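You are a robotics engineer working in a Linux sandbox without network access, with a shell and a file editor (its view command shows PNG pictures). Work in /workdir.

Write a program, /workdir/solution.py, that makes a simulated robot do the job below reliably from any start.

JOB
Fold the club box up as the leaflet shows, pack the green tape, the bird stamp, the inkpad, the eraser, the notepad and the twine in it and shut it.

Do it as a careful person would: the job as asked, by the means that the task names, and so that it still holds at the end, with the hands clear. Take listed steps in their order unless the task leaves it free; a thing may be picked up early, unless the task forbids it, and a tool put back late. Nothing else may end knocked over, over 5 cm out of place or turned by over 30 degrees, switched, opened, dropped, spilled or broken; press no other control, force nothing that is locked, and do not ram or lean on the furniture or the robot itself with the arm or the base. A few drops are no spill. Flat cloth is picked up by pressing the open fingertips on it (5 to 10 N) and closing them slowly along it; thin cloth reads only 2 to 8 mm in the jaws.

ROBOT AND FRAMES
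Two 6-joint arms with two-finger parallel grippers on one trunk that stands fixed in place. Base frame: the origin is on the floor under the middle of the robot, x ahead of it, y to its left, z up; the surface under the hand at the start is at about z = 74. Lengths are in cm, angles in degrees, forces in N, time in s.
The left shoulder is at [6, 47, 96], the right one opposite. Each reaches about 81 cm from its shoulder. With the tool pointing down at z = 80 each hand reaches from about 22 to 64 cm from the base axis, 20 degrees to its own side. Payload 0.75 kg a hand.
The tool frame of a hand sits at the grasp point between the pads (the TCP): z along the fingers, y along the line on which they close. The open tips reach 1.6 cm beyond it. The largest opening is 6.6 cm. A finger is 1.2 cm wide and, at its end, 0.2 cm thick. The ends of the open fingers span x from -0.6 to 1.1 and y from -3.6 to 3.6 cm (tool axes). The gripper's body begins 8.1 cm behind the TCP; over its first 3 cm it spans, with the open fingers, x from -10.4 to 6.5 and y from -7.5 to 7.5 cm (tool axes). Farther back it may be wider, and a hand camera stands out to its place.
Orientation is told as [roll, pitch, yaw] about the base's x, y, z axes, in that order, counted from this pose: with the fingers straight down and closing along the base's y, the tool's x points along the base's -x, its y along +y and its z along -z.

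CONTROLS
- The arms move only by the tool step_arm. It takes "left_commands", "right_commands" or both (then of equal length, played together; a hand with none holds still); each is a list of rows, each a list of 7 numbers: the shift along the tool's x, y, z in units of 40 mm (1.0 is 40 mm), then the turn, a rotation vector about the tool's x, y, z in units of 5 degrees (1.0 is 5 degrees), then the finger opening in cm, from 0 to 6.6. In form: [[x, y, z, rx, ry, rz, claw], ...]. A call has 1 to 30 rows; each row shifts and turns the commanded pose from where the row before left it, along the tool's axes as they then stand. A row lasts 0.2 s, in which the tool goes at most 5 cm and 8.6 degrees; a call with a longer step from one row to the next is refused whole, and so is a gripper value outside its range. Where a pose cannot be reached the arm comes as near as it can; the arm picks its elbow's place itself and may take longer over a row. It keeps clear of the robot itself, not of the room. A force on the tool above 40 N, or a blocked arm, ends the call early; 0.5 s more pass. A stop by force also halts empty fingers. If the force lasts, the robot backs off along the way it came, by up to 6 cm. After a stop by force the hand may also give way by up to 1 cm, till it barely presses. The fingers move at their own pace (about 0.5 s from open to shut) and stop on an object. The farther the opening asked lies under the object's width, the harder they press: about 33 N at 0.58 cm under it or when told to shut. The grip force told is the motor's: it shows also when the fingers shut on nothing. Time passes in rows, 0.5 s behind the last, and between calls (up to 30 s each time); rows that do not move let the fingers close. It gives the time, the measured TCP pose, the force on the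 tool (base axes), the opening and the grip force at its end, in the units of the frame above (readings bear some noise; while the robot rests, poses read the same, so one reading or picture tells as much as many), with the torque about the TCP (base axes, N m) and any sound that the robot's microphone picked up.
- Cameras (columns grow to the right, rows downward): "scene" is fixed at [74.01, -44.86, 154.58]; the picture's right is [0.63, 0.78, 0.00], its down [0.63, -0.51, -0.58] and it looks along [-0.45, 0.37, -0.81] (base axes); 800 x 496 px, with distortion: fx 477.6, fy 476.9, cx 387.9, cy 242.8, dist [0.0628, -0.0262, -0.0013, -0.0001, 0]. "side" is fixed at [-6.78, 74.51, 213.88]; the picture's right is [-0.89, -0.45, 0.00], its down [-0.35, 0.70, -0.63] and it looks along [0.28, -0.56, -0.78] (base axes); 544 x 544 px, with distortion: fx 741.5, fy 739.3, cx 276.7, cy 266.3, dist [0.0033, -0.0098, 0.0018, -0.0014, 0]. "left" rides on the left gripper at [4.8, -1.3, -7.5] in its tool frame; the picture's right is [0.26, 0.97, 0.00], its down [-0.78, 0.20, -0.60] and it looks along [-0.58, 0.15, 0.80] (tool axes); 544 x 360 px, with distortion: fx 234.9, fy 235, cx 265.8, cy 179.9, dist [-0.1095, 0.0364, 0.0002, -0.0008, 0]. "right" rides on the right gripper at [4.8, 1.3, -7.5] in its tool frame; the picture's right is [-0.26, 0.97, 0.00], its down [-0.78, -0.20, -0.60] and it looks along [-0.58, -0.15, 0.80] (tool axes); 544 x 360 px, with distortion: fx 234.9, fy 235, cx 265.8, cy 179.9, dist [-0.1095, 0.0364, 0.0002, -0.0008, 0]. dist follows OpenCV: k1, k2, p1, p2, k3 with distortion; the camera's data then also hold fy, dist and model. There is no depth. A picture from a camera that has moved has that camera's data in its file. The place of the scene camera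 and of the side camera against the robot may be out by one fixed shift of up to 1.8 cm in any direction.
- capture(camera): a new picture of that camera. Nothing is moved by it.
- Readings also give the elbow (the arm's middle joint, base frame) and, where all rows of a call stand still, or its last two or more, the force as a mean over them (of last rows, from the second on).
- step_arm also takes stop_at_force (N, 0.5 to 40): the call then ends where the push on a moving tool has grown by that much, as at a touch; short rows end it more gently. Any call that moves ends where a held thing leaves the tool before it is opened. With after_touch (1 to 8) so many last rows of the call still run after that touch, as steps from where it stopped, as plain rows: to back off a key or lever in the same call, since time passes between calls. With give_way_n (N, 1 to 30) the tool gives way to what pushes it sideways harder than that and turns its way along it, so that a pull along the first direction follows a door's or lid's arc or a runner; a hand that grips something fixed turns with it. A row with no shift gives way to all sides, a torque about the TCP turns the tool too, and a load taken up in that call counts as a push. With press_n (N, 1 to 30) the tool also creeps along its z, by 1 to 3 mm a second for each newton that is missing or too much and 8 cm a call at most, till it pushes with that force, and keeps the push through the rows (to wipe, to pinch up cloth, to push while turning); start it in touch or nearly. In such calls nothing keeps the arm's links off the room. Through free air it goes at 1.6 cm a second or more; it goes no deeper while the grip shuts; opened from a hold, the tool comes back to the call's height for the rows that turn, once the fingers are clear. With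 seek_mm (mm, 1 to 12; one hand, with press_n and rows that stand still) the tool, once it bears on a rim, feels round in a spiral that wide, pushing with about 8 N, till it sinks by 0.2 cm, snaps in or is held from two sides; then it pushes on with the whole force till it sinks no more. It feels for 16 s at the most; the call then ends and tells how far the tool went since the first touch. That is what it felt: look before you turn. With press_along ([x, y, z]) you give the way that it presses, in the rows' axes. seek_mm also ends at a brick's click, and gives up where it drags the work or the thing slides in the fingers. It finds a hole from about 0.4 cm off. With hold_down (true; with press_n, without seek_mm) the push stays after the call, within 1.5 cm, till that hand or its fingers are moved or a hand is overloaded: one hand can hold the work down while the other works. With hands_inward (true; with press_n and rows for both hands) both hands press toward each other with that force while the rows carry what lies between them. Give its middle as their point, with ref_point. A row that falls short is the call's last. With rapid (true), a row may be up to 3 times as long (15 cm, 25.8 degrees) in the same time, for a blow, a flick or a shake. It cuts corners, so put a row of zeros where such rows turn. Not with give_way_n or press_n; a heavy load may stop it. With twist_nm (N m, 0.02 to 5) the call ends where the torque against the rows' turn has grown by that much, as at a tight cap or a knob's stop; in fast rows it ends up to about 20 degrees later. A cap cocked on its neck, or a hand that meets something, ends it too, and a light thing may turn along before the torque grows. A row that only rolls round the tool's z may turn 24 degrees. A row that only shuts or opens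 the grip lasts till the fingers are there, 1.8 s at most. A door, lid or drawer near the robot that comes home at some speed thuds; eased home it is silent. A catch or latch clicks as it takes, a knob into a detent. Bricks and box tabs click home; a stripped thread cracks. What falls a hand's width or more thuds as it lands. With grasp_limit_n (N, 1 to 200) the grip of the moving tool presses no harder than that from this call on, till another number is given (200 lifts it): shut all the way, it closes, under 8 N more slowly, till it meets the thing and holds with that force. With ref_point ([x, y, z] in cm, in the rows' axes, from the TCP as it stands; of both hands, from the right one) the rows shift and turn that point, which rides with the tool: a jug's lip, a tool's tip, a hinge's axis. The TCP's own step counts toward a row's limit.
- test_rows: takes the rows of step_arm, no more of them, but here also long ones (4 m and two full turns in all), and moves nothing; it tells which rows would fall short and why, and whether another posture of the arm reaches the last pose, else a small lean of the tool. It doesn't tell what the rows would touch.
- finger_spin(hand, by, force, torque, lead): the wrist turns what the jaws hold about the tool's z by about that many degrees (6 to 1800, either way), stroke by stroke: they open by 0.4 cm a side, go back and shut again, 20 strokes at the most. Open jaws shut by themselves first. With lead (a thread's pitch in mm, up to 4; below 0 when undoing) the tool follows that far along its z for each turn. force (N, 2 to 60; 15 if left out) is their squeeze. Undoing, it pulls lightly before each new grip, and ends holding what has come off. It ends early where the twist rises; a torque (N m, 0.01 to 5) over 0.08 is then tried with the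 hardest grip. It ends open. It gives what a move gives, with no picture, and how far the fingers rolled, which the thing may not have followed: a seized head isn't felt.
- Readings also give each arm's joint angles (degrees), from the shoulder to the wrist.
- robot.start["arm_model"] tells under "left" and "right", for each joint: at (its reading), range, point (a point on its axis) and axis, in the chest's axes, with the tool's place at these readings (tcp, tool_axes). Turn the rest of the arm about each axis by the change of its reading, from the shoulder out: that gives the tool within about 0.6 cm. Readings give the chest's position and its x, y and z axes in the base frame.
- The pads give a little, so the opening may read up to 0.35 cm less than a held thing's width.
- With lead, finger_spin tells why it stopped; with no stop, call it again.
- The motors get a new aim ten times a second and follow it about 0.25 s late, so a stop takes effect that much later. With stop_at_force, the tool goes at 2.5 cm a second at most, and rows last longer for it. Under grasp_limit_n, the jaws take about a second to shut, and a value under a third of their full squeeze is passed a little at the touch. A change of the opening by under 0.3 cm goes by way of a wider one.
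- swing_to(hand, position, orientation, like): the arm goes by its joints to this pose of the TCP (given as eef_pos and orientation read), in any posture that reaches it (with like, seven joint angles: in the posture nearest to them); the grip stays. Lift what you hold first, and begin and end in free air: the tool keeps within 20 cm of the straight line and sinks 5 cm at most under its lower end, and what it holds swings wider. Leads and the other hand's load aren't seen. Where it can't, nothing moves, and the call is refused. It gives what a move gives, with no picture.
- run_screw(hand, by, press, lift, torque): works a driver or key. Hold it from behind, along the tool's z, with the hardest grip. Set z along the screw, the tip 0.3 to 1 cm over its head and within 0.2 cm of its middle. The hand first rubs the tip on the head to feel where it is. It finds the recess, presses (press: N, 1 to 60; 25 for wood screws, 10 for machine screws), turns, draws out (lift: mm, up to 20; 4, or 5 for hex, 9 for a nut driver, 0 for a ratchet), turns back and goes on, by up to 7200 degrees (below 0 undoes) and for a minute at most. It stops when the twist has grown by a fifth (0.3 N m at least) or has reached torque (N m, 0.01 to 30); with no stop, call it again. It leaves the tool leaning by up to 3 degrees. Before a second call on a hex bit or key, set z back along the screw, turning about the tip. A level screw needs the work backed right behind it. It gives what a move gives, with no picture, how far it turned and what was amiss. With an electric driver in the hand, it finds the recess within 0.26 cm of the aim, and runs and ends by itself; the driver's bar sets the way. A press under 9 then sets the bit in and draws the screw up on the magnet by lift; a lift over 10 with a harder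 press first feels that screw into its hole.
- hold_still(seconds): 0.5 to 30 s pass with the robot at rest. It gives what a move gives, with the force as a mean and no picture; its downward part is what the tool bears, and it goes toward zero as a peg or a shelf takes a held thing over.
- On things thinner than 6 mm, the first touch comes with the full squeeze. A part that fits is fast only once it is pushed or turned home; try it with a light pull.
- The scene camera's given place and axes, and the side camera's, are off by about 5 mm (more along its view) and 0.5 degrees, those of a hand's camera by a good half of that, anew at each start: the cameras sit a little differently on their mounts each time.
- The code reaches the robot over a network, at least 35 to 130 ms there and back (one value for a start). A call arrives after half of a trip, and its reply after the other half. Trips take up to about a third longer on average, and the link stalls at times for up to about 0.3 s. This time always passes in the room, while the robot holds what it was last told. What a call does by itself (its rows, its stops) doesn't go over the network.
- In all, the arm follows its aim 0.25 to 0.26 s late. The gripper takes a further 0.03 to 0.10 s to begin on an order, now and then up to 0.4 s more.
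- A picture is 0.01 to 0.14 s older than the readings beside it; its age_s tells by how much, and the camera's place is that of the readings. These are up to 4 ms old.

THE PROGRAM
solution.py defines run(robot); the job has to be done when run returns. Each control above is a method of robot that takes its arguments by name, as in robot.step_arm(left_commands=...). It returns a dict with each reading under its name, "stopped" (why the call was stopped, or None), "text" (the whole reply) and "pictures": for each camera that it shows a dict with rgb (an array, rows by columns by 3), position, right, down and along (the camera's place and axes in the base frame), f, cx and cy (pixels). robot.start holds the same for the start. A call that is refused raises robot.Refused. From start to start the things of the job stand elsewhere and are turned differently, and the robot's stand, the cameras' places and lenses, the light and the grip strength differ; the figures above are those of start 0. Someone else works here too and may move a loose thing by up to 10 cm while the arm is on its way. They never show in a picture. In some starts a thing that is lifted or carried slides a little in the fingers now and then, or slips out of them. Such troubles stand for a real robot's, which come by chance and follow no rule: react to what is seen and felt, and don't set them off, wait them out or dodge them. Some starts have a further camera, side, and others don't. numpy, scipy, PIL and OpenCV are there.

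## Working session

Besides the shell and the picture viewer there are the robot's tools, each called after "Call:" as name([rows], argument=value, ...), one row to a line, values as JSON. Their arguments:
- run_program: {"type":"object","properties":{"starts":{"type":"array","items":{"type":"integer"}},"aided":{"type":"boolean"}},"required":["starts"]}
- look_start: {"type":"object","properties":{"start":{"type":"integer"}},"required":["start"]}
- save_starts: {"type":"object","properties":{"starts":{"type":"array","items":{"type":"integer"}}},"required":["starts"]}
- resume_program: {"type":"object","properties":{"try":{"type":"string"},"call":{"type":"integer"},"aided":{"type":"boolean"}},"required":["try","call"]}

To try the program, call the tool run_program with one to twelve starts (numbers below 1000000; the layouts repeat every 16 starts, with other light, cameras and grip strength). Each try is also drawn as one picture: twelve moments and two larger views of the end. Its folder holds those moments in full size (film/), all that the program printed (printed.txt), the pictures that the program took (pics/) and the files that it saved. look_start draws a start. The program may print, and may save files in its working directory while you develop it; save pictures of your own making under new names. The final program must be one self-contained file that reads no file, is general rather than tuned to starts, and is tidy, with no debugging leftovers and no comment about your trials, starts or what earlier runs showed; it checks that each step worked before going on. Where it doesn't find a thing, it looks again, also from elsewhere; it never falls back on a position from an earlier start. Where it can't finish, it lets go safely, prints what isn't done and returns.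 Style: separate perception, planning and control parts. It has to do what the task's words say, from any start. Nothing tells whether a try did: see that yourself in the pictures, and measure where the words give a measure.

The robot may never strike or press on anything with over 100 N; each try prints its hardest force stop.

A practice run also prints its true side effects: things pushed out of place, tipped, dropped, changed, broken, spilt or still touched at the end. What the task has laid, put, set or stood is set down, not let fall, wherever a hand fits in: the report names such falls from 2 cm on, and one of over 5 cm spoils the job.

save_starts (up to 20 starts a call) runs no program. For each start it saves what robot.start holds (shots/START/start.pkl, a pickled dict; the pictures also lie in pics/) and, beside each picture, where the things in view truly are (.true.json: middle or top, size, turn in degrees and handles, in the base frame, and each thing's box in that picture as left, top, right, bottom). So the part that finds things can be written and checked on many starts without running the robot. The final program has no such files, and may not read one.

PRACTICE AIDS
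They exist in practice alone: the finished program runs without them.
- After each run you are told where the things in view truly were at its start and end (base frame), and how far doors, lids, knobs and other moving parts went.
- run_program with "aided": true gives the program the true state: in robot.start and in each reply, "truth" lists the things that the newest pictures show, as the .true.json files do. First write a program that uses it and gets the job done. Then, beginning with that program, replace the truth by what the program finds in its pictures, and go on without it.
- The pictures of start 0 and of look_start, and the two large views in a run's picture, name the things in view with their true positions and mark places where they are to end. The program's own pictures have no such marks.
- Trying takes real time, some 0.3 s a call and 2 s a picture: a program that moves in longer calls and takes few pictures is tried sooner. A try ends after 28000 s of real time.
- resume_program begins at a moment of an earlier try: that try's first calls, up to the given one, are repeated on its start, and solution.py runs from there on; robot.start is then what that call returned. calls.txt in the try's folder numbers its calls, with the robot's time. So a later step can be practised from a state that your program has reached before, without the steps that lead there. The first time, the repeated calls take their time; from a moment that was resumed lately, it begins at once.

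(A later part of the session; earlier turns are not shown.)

View /workdir/v/a.png

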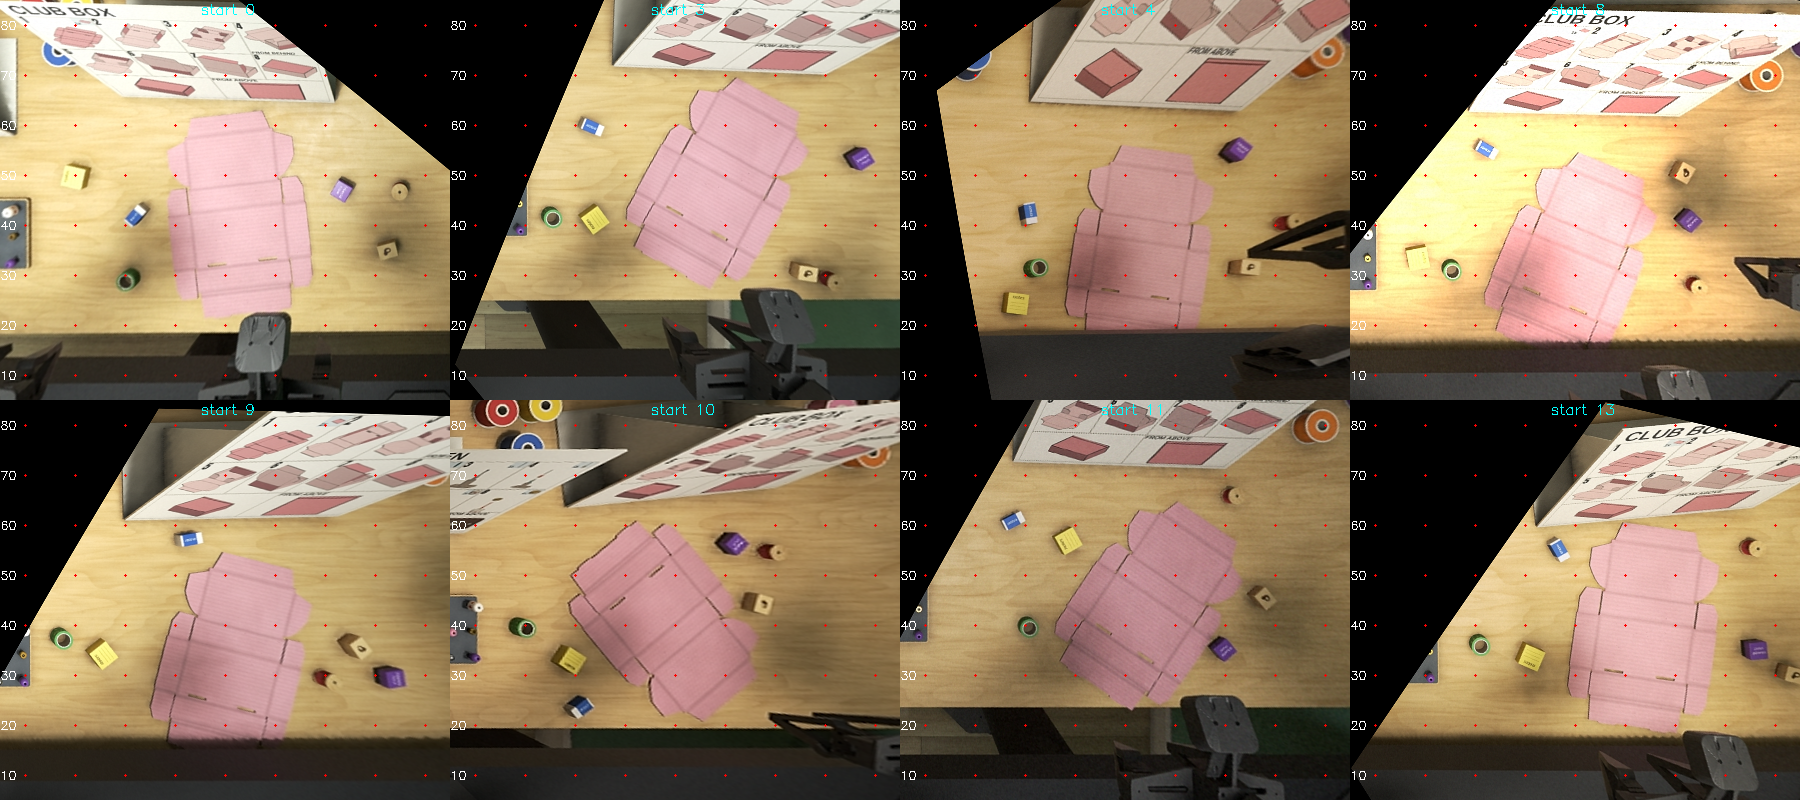

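View /workdir/v/b.png

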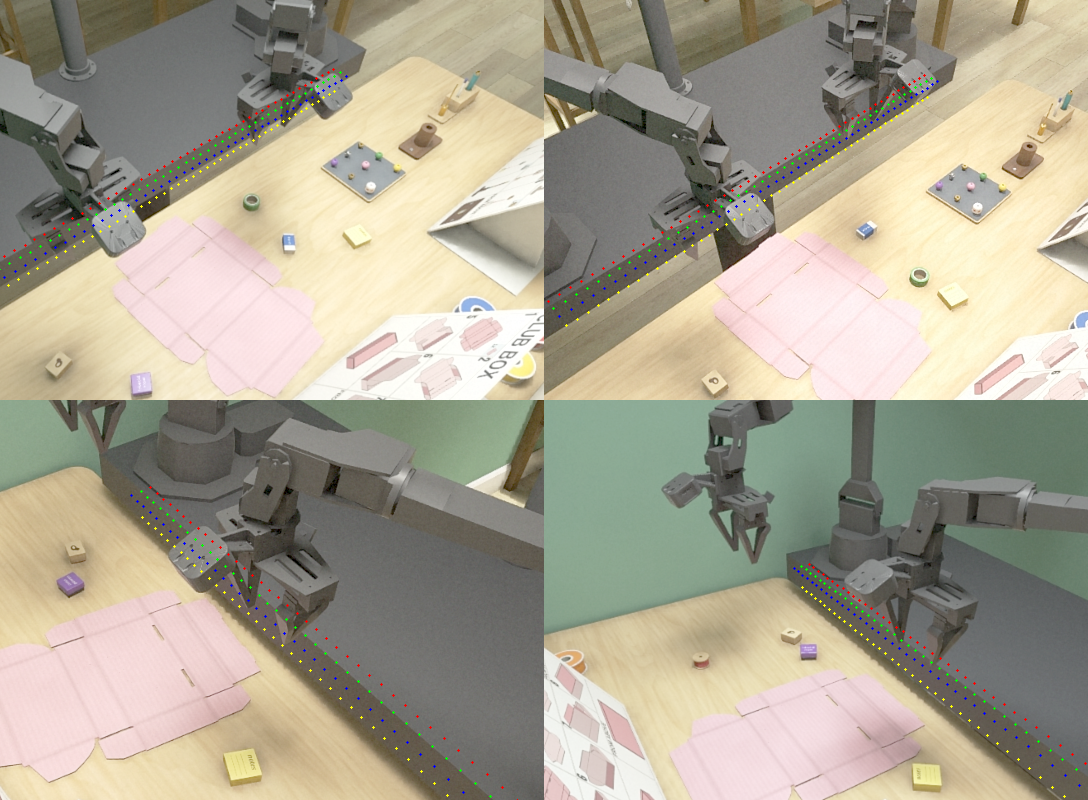

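```bash
cd /workdir; ls; ls runs; wc -l lib/*.py; cat lib/geo.py lib/card.py lib/kin.py
```

```text
__pycache__
cal.pk
dev0.py
lib
pics
runs
shots
show.py
solution.py
start0
t1.py
t2.py
t3.py
t4.py
t5.py
t6.py
t7.py
t8.py
util.py
v
002_start0
003_start0
004_start0
005_start0
005_start15
005_start5
006_start0
007_start0
   97 lib/card.py
   65 lib/dev.py
   72 lib/geo.py
   44 lib/kin.py
  163 lib/motion.py
  165 lib/vision.py
  165 lib/world.py
  771 total
import numpy as np
import cv2
from scipy.spatial.transform import Rotation as Rot

# ---------------------------------------------------------------------------------------------
# Geometry
# ---------------------------------------------------------------------------------------------
X, Y, Z = np.eye(3)
TOOL_DOWN = np.diag([-1.0, 1.0, -1.0])


def vec(*values):
    return np.array(values, float)


def unit(v):
    return v / np.linalg.norm(v)


def turn(axis, degrees):
    """Rotation matrix about an axis."""
    return cv2.Rodrigues(unit(np.asarray(axis, float)) * np.radians(degrees))[0]


def from_rotvec(degrees):
    return cv2.Rodrigues(np.radians(np.asarray(degrees, float)))[0]


def to_rotvec(R):
    return Rot.from_matrix(R).as_rotvec(degrees=True)


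def pose(p=(0, 0, 0), R=None):
    T = np.eye(4)
    T[:3, 3] = p
    if R is not None:
        T[:3, :3] = R
    return T


def inverse(T):
    return pose(-T[:3, :3].T @ T[:3, 3], T[:3, :3].T)


def apply(T, points):
    return np.asarray(points, float) @ T[:3, :3].T + T[:3, 3]


def about(point, axis, degrees):
    """Rigid turn about a line."""
    R = turn(axis, degrees)
    return pose(point - R @ point, R)


def blend(A, B, t):
    R = A[:3, :3] @ from_rotvec(t * to_rotvec(A[:3, :3].T @ B[:3, :3]))
    return pose((1 - t) * A[:3, 3] + t * B[:3, 3], R)


def gap(A, B):
    """Distance and angle between two poses."""
    return (np.linalg.norm(A[:3, 3] - B[:3, 3]),
            np.linalg.norm(to_rotvec(A[:3, :3].T @ B[:3, :3])))


def wrap(degrees):
    return (degrees + 180.0) % 360.0 - 180.0


def tool_pose(reading, hand):
    R = Rot.from_euler("xyz", reading[hand + "_orientation"], degrees=True).as_matrix()
    return pose(reading[hand + "_eef_pos"], R @ TOOL_DOWN)
from geo import *

# ---------------------------------------------------------------------------------------------
# The box: its blank in the box frame (x from the front wall to the lid, y to the left, z up)
# ---------------------------------------------------------------------------------------------
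CARD = 0.15                       # thickness
HALF_X, HALF_Y = 5.67, 9.15       # the floor, to its creases
EAR_X, WALL, WALL_TOP, LID = 5.31, 4.5, 0.66, 10.28
WING_Y = 8.67


def mirrored(half):
    return half + [(x, -y) for x, y in reversed(half)]


def make_panels():
    """name: (parent, point of the crease, axis of the fold, outline in the flat blank)."""
    x1, x2, x3, x4 = HALF_X + WALL, HALF_X + WALL + WALL_TOP, HALF_X + WALL + LID, 15.1
    panels = {
        "floor": (None, None, None, mirrored([(-HALF_X, HALF_Y), (-EAR_X, HALF_Y), (EAR_X, HALF_Y), (HALF_X, HALF_Y)])),
        "front": ("floor", (-HALF_X, 0), Y, mirrored([(-x1, 8.85), (-x1, HALF_Y), (-HALF_X, HALF_Y)])),
        "top": ("front", (-x1, 0), Y, mirrored([(-x2, 8.85), (-x1, 8.85)])),
        "inner": ("top", (-x2, 0), Y, mirrored([(-x4, 3.4), (-15.35, 3.5), (-15.35, 6.6), (-x4, 6.7), (-x4, 8.6), (-x2, 8.85)])),
        "back": ("floor", (HALF_X, 0), -Y, mirrored([(HALF_X, HALF_Y), (x1, HALF_Y), (x1, WING_Y)])),
        "lid": ("back", (x1, 0), -Y, mirrored([(x1, WING_Y), (10.5, WING_Y), (19.8, WING_Y), (x3, WING_Y), (x3, 8.25)])),
        "flap": ("lid", (x3, 0), -Y, mirrored([(x3, 8.25), (24.15, 7.1)])),
    }
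    for s, tag in ((1, "+"), (-1, "-")):
        def sided(points):
            return [(x, s * y) for x, y in points]
        panels["side" + tag] = ("floor", (0, s * HALF_Y), s * X, sided(
            [(-EAR_X, HALF_Y), (-EAR_X, 9.42), (-EAR_X, 13.5), (-EAR_X, 13.68), (EAR_X, 13.68), (EAR_X, 13.5), (EAR_X, 9.42), (EAR_X, HALF_Y)]))
        panels["front ear" + tag] = ("side" + tag, (-EAR_X, 0), Y, sided(
            [(-EAR_X, 9.42), (-11.13, 9.42), (-11.13, 12.55), (-9.05, 13.5), (-EAR_X, 13.5)]))
        panels["back ear" + tag] = ("side" + tag, (EAR_X, 0), -Y, sided(
            [(EAR_X, 9.42), (10.62, 9.42), (10.62, 12.5), (8.5, 13.5), (EAR_X, 13.5)]))
        panels["wing" + tag] = ("lid", (0, s * WING_Y), s * X, sided(
            [(10.5, WING_Y), (11.15, 10.02), (12.7, 11.35), (14.85, 12.43), (18.4, 12.43), (19.8, WING_Y)]))
    return panels


PANELS = make_panels()
NAMES = list(PANELS)
HINGES = NAMES[1:]
OUTLINES = {n: np.array([(x, y, CARD / 2) for x, y in p[3]]) for n, p in PANELS.items()}
SLOTS = [[(-5.17, s * 3.15), (-4.77, s * 3.15), (-4.77, s * 6.95), (-5.17, s * 6.95)] for s in (1, -1)]


def panel_frames(base, angles):
    """For each panel the transform that takes it from the flat blank to where it is."""
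    frames = {"floor": base}
    for name in HINGES:
        parent, point, axis, _ = PANELS[name]
        frames[name] = frames[parent] @ about(vec(*point, CARD / 2), axis, angles.get(name, 0.0))
    return frames


def inside(outline, points):
    """Which of the points (x, y) lie inside the outline."""
    a, b = outline[:, :2], np.roll(outline[:, :2], -1, 0)
    x, y = points[:, :1], points[:, 1:2]
    with np.errstate(divide="ignore", invalid="ignore"):
        crossing = ((a[:, 1] > y) != (b[:, 1] > y)) & (x < a[:, 0] + (y - a[:, 1]) * (b[:, 0] - a[:, 0]) / (b[:, 1] - a[:, 1]))
    return crossing.sum(1) % 2 == 1


def edge_samples(step=0.45):
    """Points along all edges: panel, point, outward normal, and the panel beyond a crease (or -1)."""
    rows = []
    loops = [(i, OUTLINES[n], 1) for i, n in enumerate(NAMES)]
    loops += [(0, np.array([(x, y, CARD / 2) for x, y in slot]), -1) for slot in SLOTS]
    for index, outline, sign in loops:
        for a, b in zip(outline, np.roll(outline, -1, 0)):
            length = np.linalg.norm(b - a)
            if length < 0.6:
                continue
            normal = np.cross(unit(b - a), Z)
            if inside(outline, ((a + b) / 2 + 0.02 * normal)[None])[0] == (sign > 0):
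                normal = -normal
            count = max(1, int(length / step))
            for t in (np.arange(count) + 0.5) / count:
                point = a + t * (b - a)
                beyond = [j for j, n in enumerate(NAMES)
                          if sign > 0 and j != index and inside(OUTLINES[n], (point + 0.03 * normal)[None])[0]]
                rows.append((index, point, normal, beyond[0] if beyond else -1))
    return [np.array(column) for column in zip(*rows)]


EDGE_PANEL, EDGE_POINT, EDGE_NORMAL, EDGE_BEYOND = edge_samples()


def carried_by(hinge):
    """Indices of the panels that turn with a crease."""
    return [NAMES.index(hinge)] + [i for n in HINGES if PANELS[n][0] == hinge for i in carried_by(n)]


CARRIED = {name: carried_by(name) for name in HINGES}
from geo import *


class Kinematics:
    """Forward and inverse kinematics of one arm, from the robot's own arm model."""
    MOVING = [0, 1, 3, 4, 5, 6]

    def __init__(self, model, chest):
        keep = self.MOVING
        self.at = np.array(model["at"])[keep]
        self.limits = np.array(model["range"])[keep]
        self.points = np.array(model["point"])[keep] + chest
        self.axes = np.array([unit(vec(*model["axis"][i])) for i in keep])
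        u, _, vt = np.linalg.svd(np.array(model["tool_axes"]).T)
        self.tool = pose(np.array(model["tcp"]) + chest, u @ vt)
        self.shoulder = self.points[1]

    def forward(self, q):
        """The tool's pose, and the point and axis of each joint."""
        T, points, axes = np.eye(4), [], []
        for point, axis, angle in zip(self.points, self.axes, q - self.at):
            points.append(apply(T, point))
            axes.append(T[:3, :3] @ axis)
            T = T @ about(point, axis, angle)
        return T @ self.tool, np.array(points), np.array(axes)

    def jacobian(self, q):
        """Shift (cm) and turn (degrees) of the tool per degree of each joint."""
        T, points, axes = self.forward(q)
        return T, np.vstack([np.radians(np.cross(axes, T[:3, 3] - points)).T, axes.T])

    def solve(self, target, q):
        """Joint angles for a pose, starting from q; None if it is out of reach."""
        q = np.array(q, float)
        weight = vec(1, 1, 1, 0.3, 0.3, 0.3)
        for _ in range(40):
            T, J = self.jacobian(q)
            error = weight * np.r_[target[:3, 3] - T[:3, 3], to_rotvec(target[:3, :3] @ T[:3, :3].T)]
            if np.linalg.norm(error) < 0.01:
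                return q
            J = weight[:, None] * J
            step = J.T @ np.linalg.solve(J @ J.T + 1e-4 * np.eye(6), error)
            q = np.clip(q + step * min(1.0, 20.0 / np.abs(step).max()), *self.limits.T)
        return None
```

```bash
cd /workdir; cat lib/vision.py lib/world.py
```

```text
from scipy.ndimage import gaussian_filter1d, map_coordinates
from scipy.optimize import least_squares
from card import *

# ---------------------------------------------------------------------------------------------
# Perception: pictures
# ---------------------------------------------------------------------------------------------
TABLE = 74.0
TIP = pose((0.6, 0.0, 1.6))       # the middle of the fingertips in the robot's tool frame


class Picture:
    """One camera picture with its lens, its stated pose and its colour measures."""

    def __init__(self, camera, data):
        self.camera = camera
        self.rgb = np.asarray(data["rgb"])
        self.height, self.width = self.rgb.shape[:2]
        self.f = vec(data["f"], data.get("fy", data["f"]))
        self.centre = vec(data["cx"], data["cy"])
        self.dist = np.array(data.get("dist", np.zeros(5)), float)
        u, _, vt = np.linalg.svd(np.stack([data["right"], data["down"], data["along"]], 1))
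        self.stated = pose(data["position"], u @ vt)
        self.log = np.log(cv2.GaussianBlur(self.rgb.astype(np.float32), (0, 0), 0.6) + 6)
        red, green, blue = np.moveaxis(self.log, 2, 0)
        self.pink = (red - green) + 0.45 * (blue - green)
        self.light = self.log.mean(2)
        self.red = red
        wood = (red > np.log(70)) & (blue - green < -0.22) & (red - green > 0.03) & (red - green < 0.45)
        known = wood.mean() > 0.02
        self.pink_limit = (np.median(self.pink[wood]) if known else -0.02) + 0.125
        self.dark = np.percentile(red, 90) + np.log(0.33)

    def project(self, camera_pose, points):
        """Pixels of world points; NaN for those behind the camera or far outside its view."""
        local = apply(inverse(camera_pose), points)
        depth = np.where(local[..., 2] > 0.3, local[..., 2], np.nan)
        x, y = local[..., 0] / depth, local[..., 1] / depth
        r2 = x * x + y * y
        r2 = np.where(r2 < 1.6 * ((self.width ** 2 + self.height ** 2) / 4 / self.f[0] ** 2), r2, np.nan)
        k1, k2, p1, p2, k3 = self.dist
        k = 1 + r2 * (k1 + r2 * (k2 + r2 * k3))
        bent = np.stack([x * k + 2 * p1 * x * y + p2 * (r2 + 2 * x * x),
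                         y * k + p1 * (r2 + 2 * y * y) + 2 * p2 * x * y], -1)
        return bent * self.f + self.centre

    def holds(self, pixels, margin=3):
        return ((pixels[..., 0] >= margin) & (pixels[..., 0] < self.width - margin)
                & (pixels[..., 1] >= margin) & (pixels[..., 1] < self.height - margin))

    @staticmethod
    def sample(image, pixels):
        pixels = np.nan_to_num(pixels, nan=-1.0)
        return map_coordinates(image, [pixels[..., 1], pixels[..., 0]], order=1, mode="nearest")

    def normals(self, camera_pose, points, along, outward):
        """Pixels of edge points and the unit normals of the edges in the picture."""
        pixels = self.project(camera_pose, points)
        t = self.project(camera_pose, points + 0.02 * along) - pixels
        n = np.stack([t[:, 1], -t[:, 0]], 1)
        n /= np.linalg.norm(n, axis=1)[:, None] + 1e-12
        side = ((self.project(camera_pose, points + 0.02 * outward) - pixels) * n).sum(1)
        return pixels, n * np.where(side < 0, -1, 1)[:, None]


def finger_edges(opening):
    """Points, directions and outward sides of the fingertips' edges, in the tip frame."""
    rows = []
    for s in (1, -1):
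        y = s * opening / 2
        rows += [((x, y, 0), X, (0, -s, 1)) for x in np.linspace(-0.28, 0.29, 5)]
        far, near = vec(-0.356, s * 0.097, -1), vec(0.203, s * 0.426, -1)
        for t in np.linspace(0.3, 3, 8):
            rows.append((vec(-0.47, y, 0) + t * far, far, (-1, -0.5 * s, 0)))
            rows.append((vec(0.48, y + s * 0.32, 0) + t * near, near, (1, 0.2 * s, 0)))
    return [np.array(column, float) for column in zip(*rows)]


def mount_shift(picture, mount, opening):
    """How far a hand's camera sits from its stated place, from where it sees its own fingers."""
    points, along, outward = finger_edges(opening)
    shift = np.zeros(3)
    for reach in (16, 8, 4, 3):
        pixels, n = picture.normals(pose(shift) @ mount, points, along, outward)
        s = np.arange(-reach - 2, reach + 2.01, 0.25)
        profile = np.exp(picture.sample(picture.light, pixels[:, None] + s[:, None] * n[:, None]))
        slope = 4 * gaussian_filter1d(profile, 2, order=1, axis=1)
        found = pixels + s[slope.argmax(1)][:, None] * n
        good = slope.max(1) > 6

        def misfit(x):
            return np.r_[((picture.project(pose(x) @ mount, points) - found) * n).sum(1) * good, x / 0.6]
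        shift = least_squares(misfit, shift, loss="cauchy", f_scale=reach / 6).x
    return shift, float(np.mean(good & (np.abs(misfit(shift)[:len(good)]) < 1)))


def first_hits(frames, origin, points):
    """The nearest panel on each ray from origin through a point, and its distance in ray lengths."""
    best, nearest = np.full(len(points), -1), np.full(len(points), np.inf)
    for index, name in enumerate(NAMES):
        back = inverse(frames[name])
        o = apply(back, origin)
        d = apply(back, points) - o
        t = (CARD / 2 - o[2]) / np.where(np.abs(d[:, 2]) > 1e-9, d[:, 2], 1e-9)
        spot = o[:2] + t[:, None] * d[:, :2]
        outline = OUTLINES[name]
        near = np.flatnonzero((t > 0) & (t < nearest) & (spot >= outline[:, :2].min(0)).all(1)
                              & (spot <= outline[:, :2].max(0)).all(1))
        hit = near[inside(outline, spot[near])]
        if index == 0:
            for slot in SLOTS:
                hit = hit[~inside(np.array(slot), spot[hit])]
        best[hit], nearest[hit] = index, t[hit]
    return best, nearest


class Edges:
    """The edges of the box that a camera sees, as sample points with their picture normals."""

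    def __init__(self, picture, camera_pose, frames, subset=None):
        index = np.arange(len(EDGE_PANEL)) if subset is None else subset
        panel, beyond = EDGE_PANEL[index], EDGE_BEYOND[index]
        T = np.array([frames[name] for name in NAMES])
        points = np.einsum("nij,nj->ni", T[panel, :3, :3], EDGE_POINT[index]) + T[panel, :3, 3]
        outward = np.einsum("nij,nj->ni", T[panel, :3, :3], EDGE_NORMAL[index])
        face = T[panel, :3, 2]
        along = np.cross(outward, face)
        origin = camera_pose[:3, 3]
        distance = np.linalg.norm(points - origin, axis=1)
        ray = (points - origin) / distance[:, None]
        facing = -(ray * face).sum(1)
        across = np.cross(along, ray)
        across *= (np.sign((across * outward).sum(1)) / (np.linalg.norm(across, axis=1) + 1e-9))[:, None]
        probe = across * np.maximum(2.0 * distance / picture.f[0], 0.1)[:, None]
        hits, depths = first_hits(frames, origin, np.vstack([points - probe, points + probe]))
        inner, outer = np.split(hits, 2)
        behind = (np.split(depths, 2)[1] - 1) * distance
        fold = np.abs((face * T[outer, :3, 2]).sum(1)) < 0.95
        self.silhouette = outer < 0
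        seen = (inner == panel) & (np.abs(facing) > 0.08) & (
            self.silhouette | ((outer == beyond) & fold) | ((outer != beyond) & (behind > 0.4)))
        points = points + face * (np.sign(facing) * CARD / 2)[:, None]
        points += outward * np.where((beyond >= 0) & (outer != beyond), CARD / 2, 0.0)[:, None]
        pixels, normals = picture.normals(camera_pose, points, along, across)
        seen &= picture.holds(pixels) & np.isfinite(normals).all(1)
        self.index, self.panel, self.points = index[seen], panel[seen], points[seen]
        self.pixels, self.normals, self.silhouette = pixels[seen], normals[seen], self.silhouette[seen]
        self.gradient = np.stack([((picture.project(camera_pose, self.points + 0.01 * axis) - self.pixels)
                                   * self.normals).sum(1) / 0.01 for axis in np.eye(3)], 1)
        self.gradient = np.nan_to_num(self.gradient)

    def strengths(self, picture, offsets):
        """How much each place along each normal looks like that edge, and whether it can be seen."""
        s = np.r_[offsets[0] - 0.5 * np.arange(8, 0, -1), offsets, offsets[-1] + 0.5 * np.arange(1, 9)]
        places = self.pixels[:, None] + s[:, None] * self.normals[:, None]
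        pink, light, red = (picture.sample(image, places) for image in (picture.pink, picture.light, picture.red))
        clear = (red > picture.dark) & picture.holds(places, 1)
        inner, middle, outer = np.s_[:, 3:-13], np.s_[:, 8:-8], np.s_[:, 13:-3]
        card_inside, card_outside = pink[inner] > picture.pink_limit, pink[outer] > picture.pink_limit
        colour_step = -2 * gaussian_filter1d(pink, 1.5, order=1, axis=1)[middle] / 0.035
        light_step = np.abs(2 * gaussian_filter1d(light, 1.5, order=1, axis=1))[middle] / 0.02
        strength = np.where(self.silhouette[:, None], colour_step * (card_inside & ~card_outside),
                            light_step * (card_inside & card_outside))
        visible = clear[inner] & clear[outer]
        return strength * visible, visible
from vision import *
from kin import *

HANDS = ("left", "right")


class World:
    """What is known of the box, its creases and the errors of arms and cameras, with covariance."""
    BOX, ANGLES = slice(0, 6), slice(6, 19)
    ERRORS = {"left": slice(19, 37), "right": slice(37, 55), "scene": slice(55, 61), "side": slice(61, 67)}
    ARM_SPREAD = [1.0, 1.0, 1.0, 3.0, 2.0, 3.5] + [0.25] * 3 + [0.3] * 3 + [0.06] * 3 + [0.35] * 3
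    CAMERA_SPREAD = [1.1] * 3 + [0.5] * 3
    PICTURE_SPREAD = vec(0.04, 0.04, 0.04, 0.12, 0.12, 0.12)

    def __init__(self, start):
        chest = vec(*start["chest position"])
        self.kinematics = {h: Kinematics(start["arm_model"][h], chest) for h in HANDS}
        self.x = np.zeros(67)
        self.x[2] = TABLE
        spread = [2, 2, 0.01, 0.03, 0.03, 5] + [0.05] * 13 + 2 * self.ARM_SPREAD + 2 * self.CAMERA_SPREAD
        self.P = np.diag(np.square(spread, dtype=float))
        self.mount, self.shift = {}, {}

    def set_mount(self, hand, picture, reading):
        self.mount[hand] = inverse(tool_pose(reading, hand) @ TIP) @ picture.stated
        self.shift[hand], quality = mount_shift(picture, self.mount[hand], reading[hand + "_gripper_width"])
        return quality

    @property
    def box(self):
        return self.box_pose(self.x)

    @staticmethod
    def box_pose(x):
        return pose(x[:3], turn(Z, x[5]) @ turn(Y, x[4]) @ turn(X, x[3]))

    @property
    def angles(self):
        return dict(zip(HINGES, self.x[self.ANGLES]))

    def frames(self, x=None):
        x = self.x if x is None else x
        return panel_frames(self.box_pose(x), dict(zip(HINGES, x[self.ANGLES])))

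    def expect(self, name, angle, spread):
        """Forget a crease's angle and expect another."""
        i = 6 + HINGES.index(name)
        self.x[i] = angle
        self.P[i, :] = self.P[:, i] = 0
        self.P[i, i] = spread ** 2

    def loosen(self, shift=0.0, yaw=0.0, angles=None):
        """Allow for the box and its creases having moved."""
        for i, spread in ((0, shift), (1, shift), (5, yaw)):
            self.P[i, i] += spread ** 2
        for name, spread in (angles or {}).items():
            self.P[(6 + HINGES.index(name),) * 2] += spread ** 2

    def _corrections(self, hand, x):
        e = x[self.ERRORS[hand]]
        middle = vec(35, 0, TABLE)
        R = from_rotvec(e[9:12])
        return e[:6], pose(e[6:9] + middle - R @ middle, R), TIP @ pose(e[12:15], from_rotvec(e[15:18]))

    def tip(self, hand, q, x=None):
        """The true pose of the fingertips at these joint readings."""
        offsets, before, after = self._corrections(hand, self.x if x is None else x)
        return before @ self.kinematics[hand].forward(q + offsets)[0] @ after

    def joints_for(self, hand, tip, q):
        """The joint readings at which the fingertips truly have this pose; None if out of reach."""
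        offsets, before, after = self._corrections(hand, self.x)
        solved = self.kinematics[hand].solve(inverse(before) @ tip @ inverse(after), q + offsets)
        return None if solved is None else solved - offsets

    def attach(self, picture, q=None):
        """Note the arm's posture in a hand camera's picture."""
        if picture.camera in HANDS:
            stated_tool = picture.stated @ inverse(TIP @ self.mount[picture.camera])
            solved = self.kinematics[picture.camera].solve(stated_tool, q)
            picture.q = q if solved is None else solved

    def camera_pose(self, picture, x=None):
        x = self.x if x is None else x
        name = picture.camera
        if name in HANDS:
            return self.tip(name, picture.q, x) @ pose(self.shift[name]) @ self.mount[name]
        e = x[self.ERRORS[name]]
        return pose(picture.stated[:3, 3] + e[:3], from_rotvec(e[3:]) @ picture.stated[:3, :3])

    @staticmethod
    def _twists(function, x, indices):
        """Spatial velocity of a pose per unit of each of these state entries."""
        back, twists = inverse(function(x)), []
        for i in indices:
            moved = x.copy()
            moved[i] += 1e-3
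            D = (function(moved) @ back - np.eye(4)) / 1e-3
            twists.append([*D[:3, 3], D[2, 1], D[0, 2], D[1, 0]])
        return np.array(twists)

    def _linearise(self, picture, x, own):
        """The seen edges of a picture, and how they shift with the state and the picture's own error."""
        def camera(state, error=own):
            return self.camera_pose(picture, state) @ pose(error[:3], from_rotvec(error[3:]))
        frames = self.frames(x)
        edges = Edges(picture, camera(x), frames)
        wrench = np.hstack([edges.gradient, np.cross(edges.points, edges.gradient)])
        J = np.zeros((len(wrench), len(x)))
        J[:, :6] = wrench @ self._twists(self.box_pose, x, range(6)).T
        for i, name in enumerate(HINGES):
            parent, point, axis, _ = PANELS[name]
            w = np.radians(frames[parent][:3, :3] @ axis)
            twist = np.r_[np.cross(apply(frames[parent], vec(*point, CARD / 2)), w), w]
            J[:, 6 + i] = (wrench @ twist) * np.isin(edges.panel, CARRIED[name])
        errors = self.ERRORS[picture.camera]
        J[:, errors] = -wrench @ self._twists(camera, x, range(errors.start, errors.stop)).T
        return edges, J, -wrench @ self._twists(lambda error: camera(x, error), own, range(6)).T

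    def update(self, pictures, start=None):
        """Fit the state to the box's edges in these pictures. Returns the share of edges found."""
        size, count = len(self.x), len(pictures)
        prior = np.r_[self.x, np.zeros(6 * count)]
        covariance = np.zeros((len(prior),) * 2)
        covariance[:size, :size] = self.P
        covariance[size:, size:] = np.diag(np.tile(self.PICTURE_SPREAD ** 2, count))
        information = np.linalg.inv(covariance)
        state = prior.copy()
        if start is not None:
            state[:size] = start
        for limit in (40, 28, 20, 14, 9, 6, 4, 3, 2.5, 2.5):
            rows, misses, scales, report = [], [], [], []
            for k, picture in enumerate(pictures):
                own = slice(size + 6 * k, size + 6 * k + 6)
                edges, J_state, J_own = self._linearise(picture, state[:size], state[own])
                J = np.zeros((len(J_state), len(state)))
                J[:, :size], J[:, own] = J_state, J_own
                reach = np.clip(2.5 * np.sqrt(((J @ covariance) * J).sum(1)), 2.5, limit)
                offsets = np.arange(-limit, limit + 0.01, 0.5)
                strength, visible = edges.strengths(picture, offsets)
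                score = np.minimum(strength, 2 + 0.2 * strength) * np.exp(-0.7 * (offsets / reach[:, None]) ** 2)
                score[:, 1:-1] *= (strength[:, 1:-1] >= strength[:, :-2]) & (strength[:, 1:-1] >= strength[:, 2:])
                score *= (np.abs(offsets) <= reach[:, None]) & (strength > 1)
                best = score[:, 1:-1].argmax(1) + 1
                row = np.arange(len(best))
                a, b, c = (strength[row, best + d] for d in (-1, 0, 1))
                miss = offsets[best] + 0.25 * np.clip((a - c) / (a - 2 * b + c - 1e-9), -1, 1)
                found = score[row, best] > 0
                weight = np.where(edges.silhouette, 1.0, 0.6)[found] / 1.3
                rows.append(J[found] * weight[:, None])
                misses.append(miss[found] * weight)
                scales.append(np.maximum(0.7, reach[found] / 4) * weight)
                edges.visible, edges.found = visible[:, len(offsets) // 2], found & (np.abs(miss) < 1.5)
                report.append(edges)
            J, miss, scale = np.vstack(rows), np.concatenate(misses), np.concatenate(scales)
            step = np.zeros(len(state))
            for _ in range(6):
                weight = 1 / (1 + ((miss - J @ step) / scale) ** 2) / np.maximum(1, scale)
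                H = information + J.T @ (J * weight[:, None])
                step = np.linalg.solve(H, J.T @ (weight * miss) + information @ (prior - state))
            state += step
        self.x, self.P = state[:size], np.linalg.inv(H)[:size, :size]
        self.P = (self.P + self.P.T) / 2
        self.edges = report
        return sum(e.found.sum() for e in report) / max(1, sum((e.visible | e.found).sum() for e in report))
```

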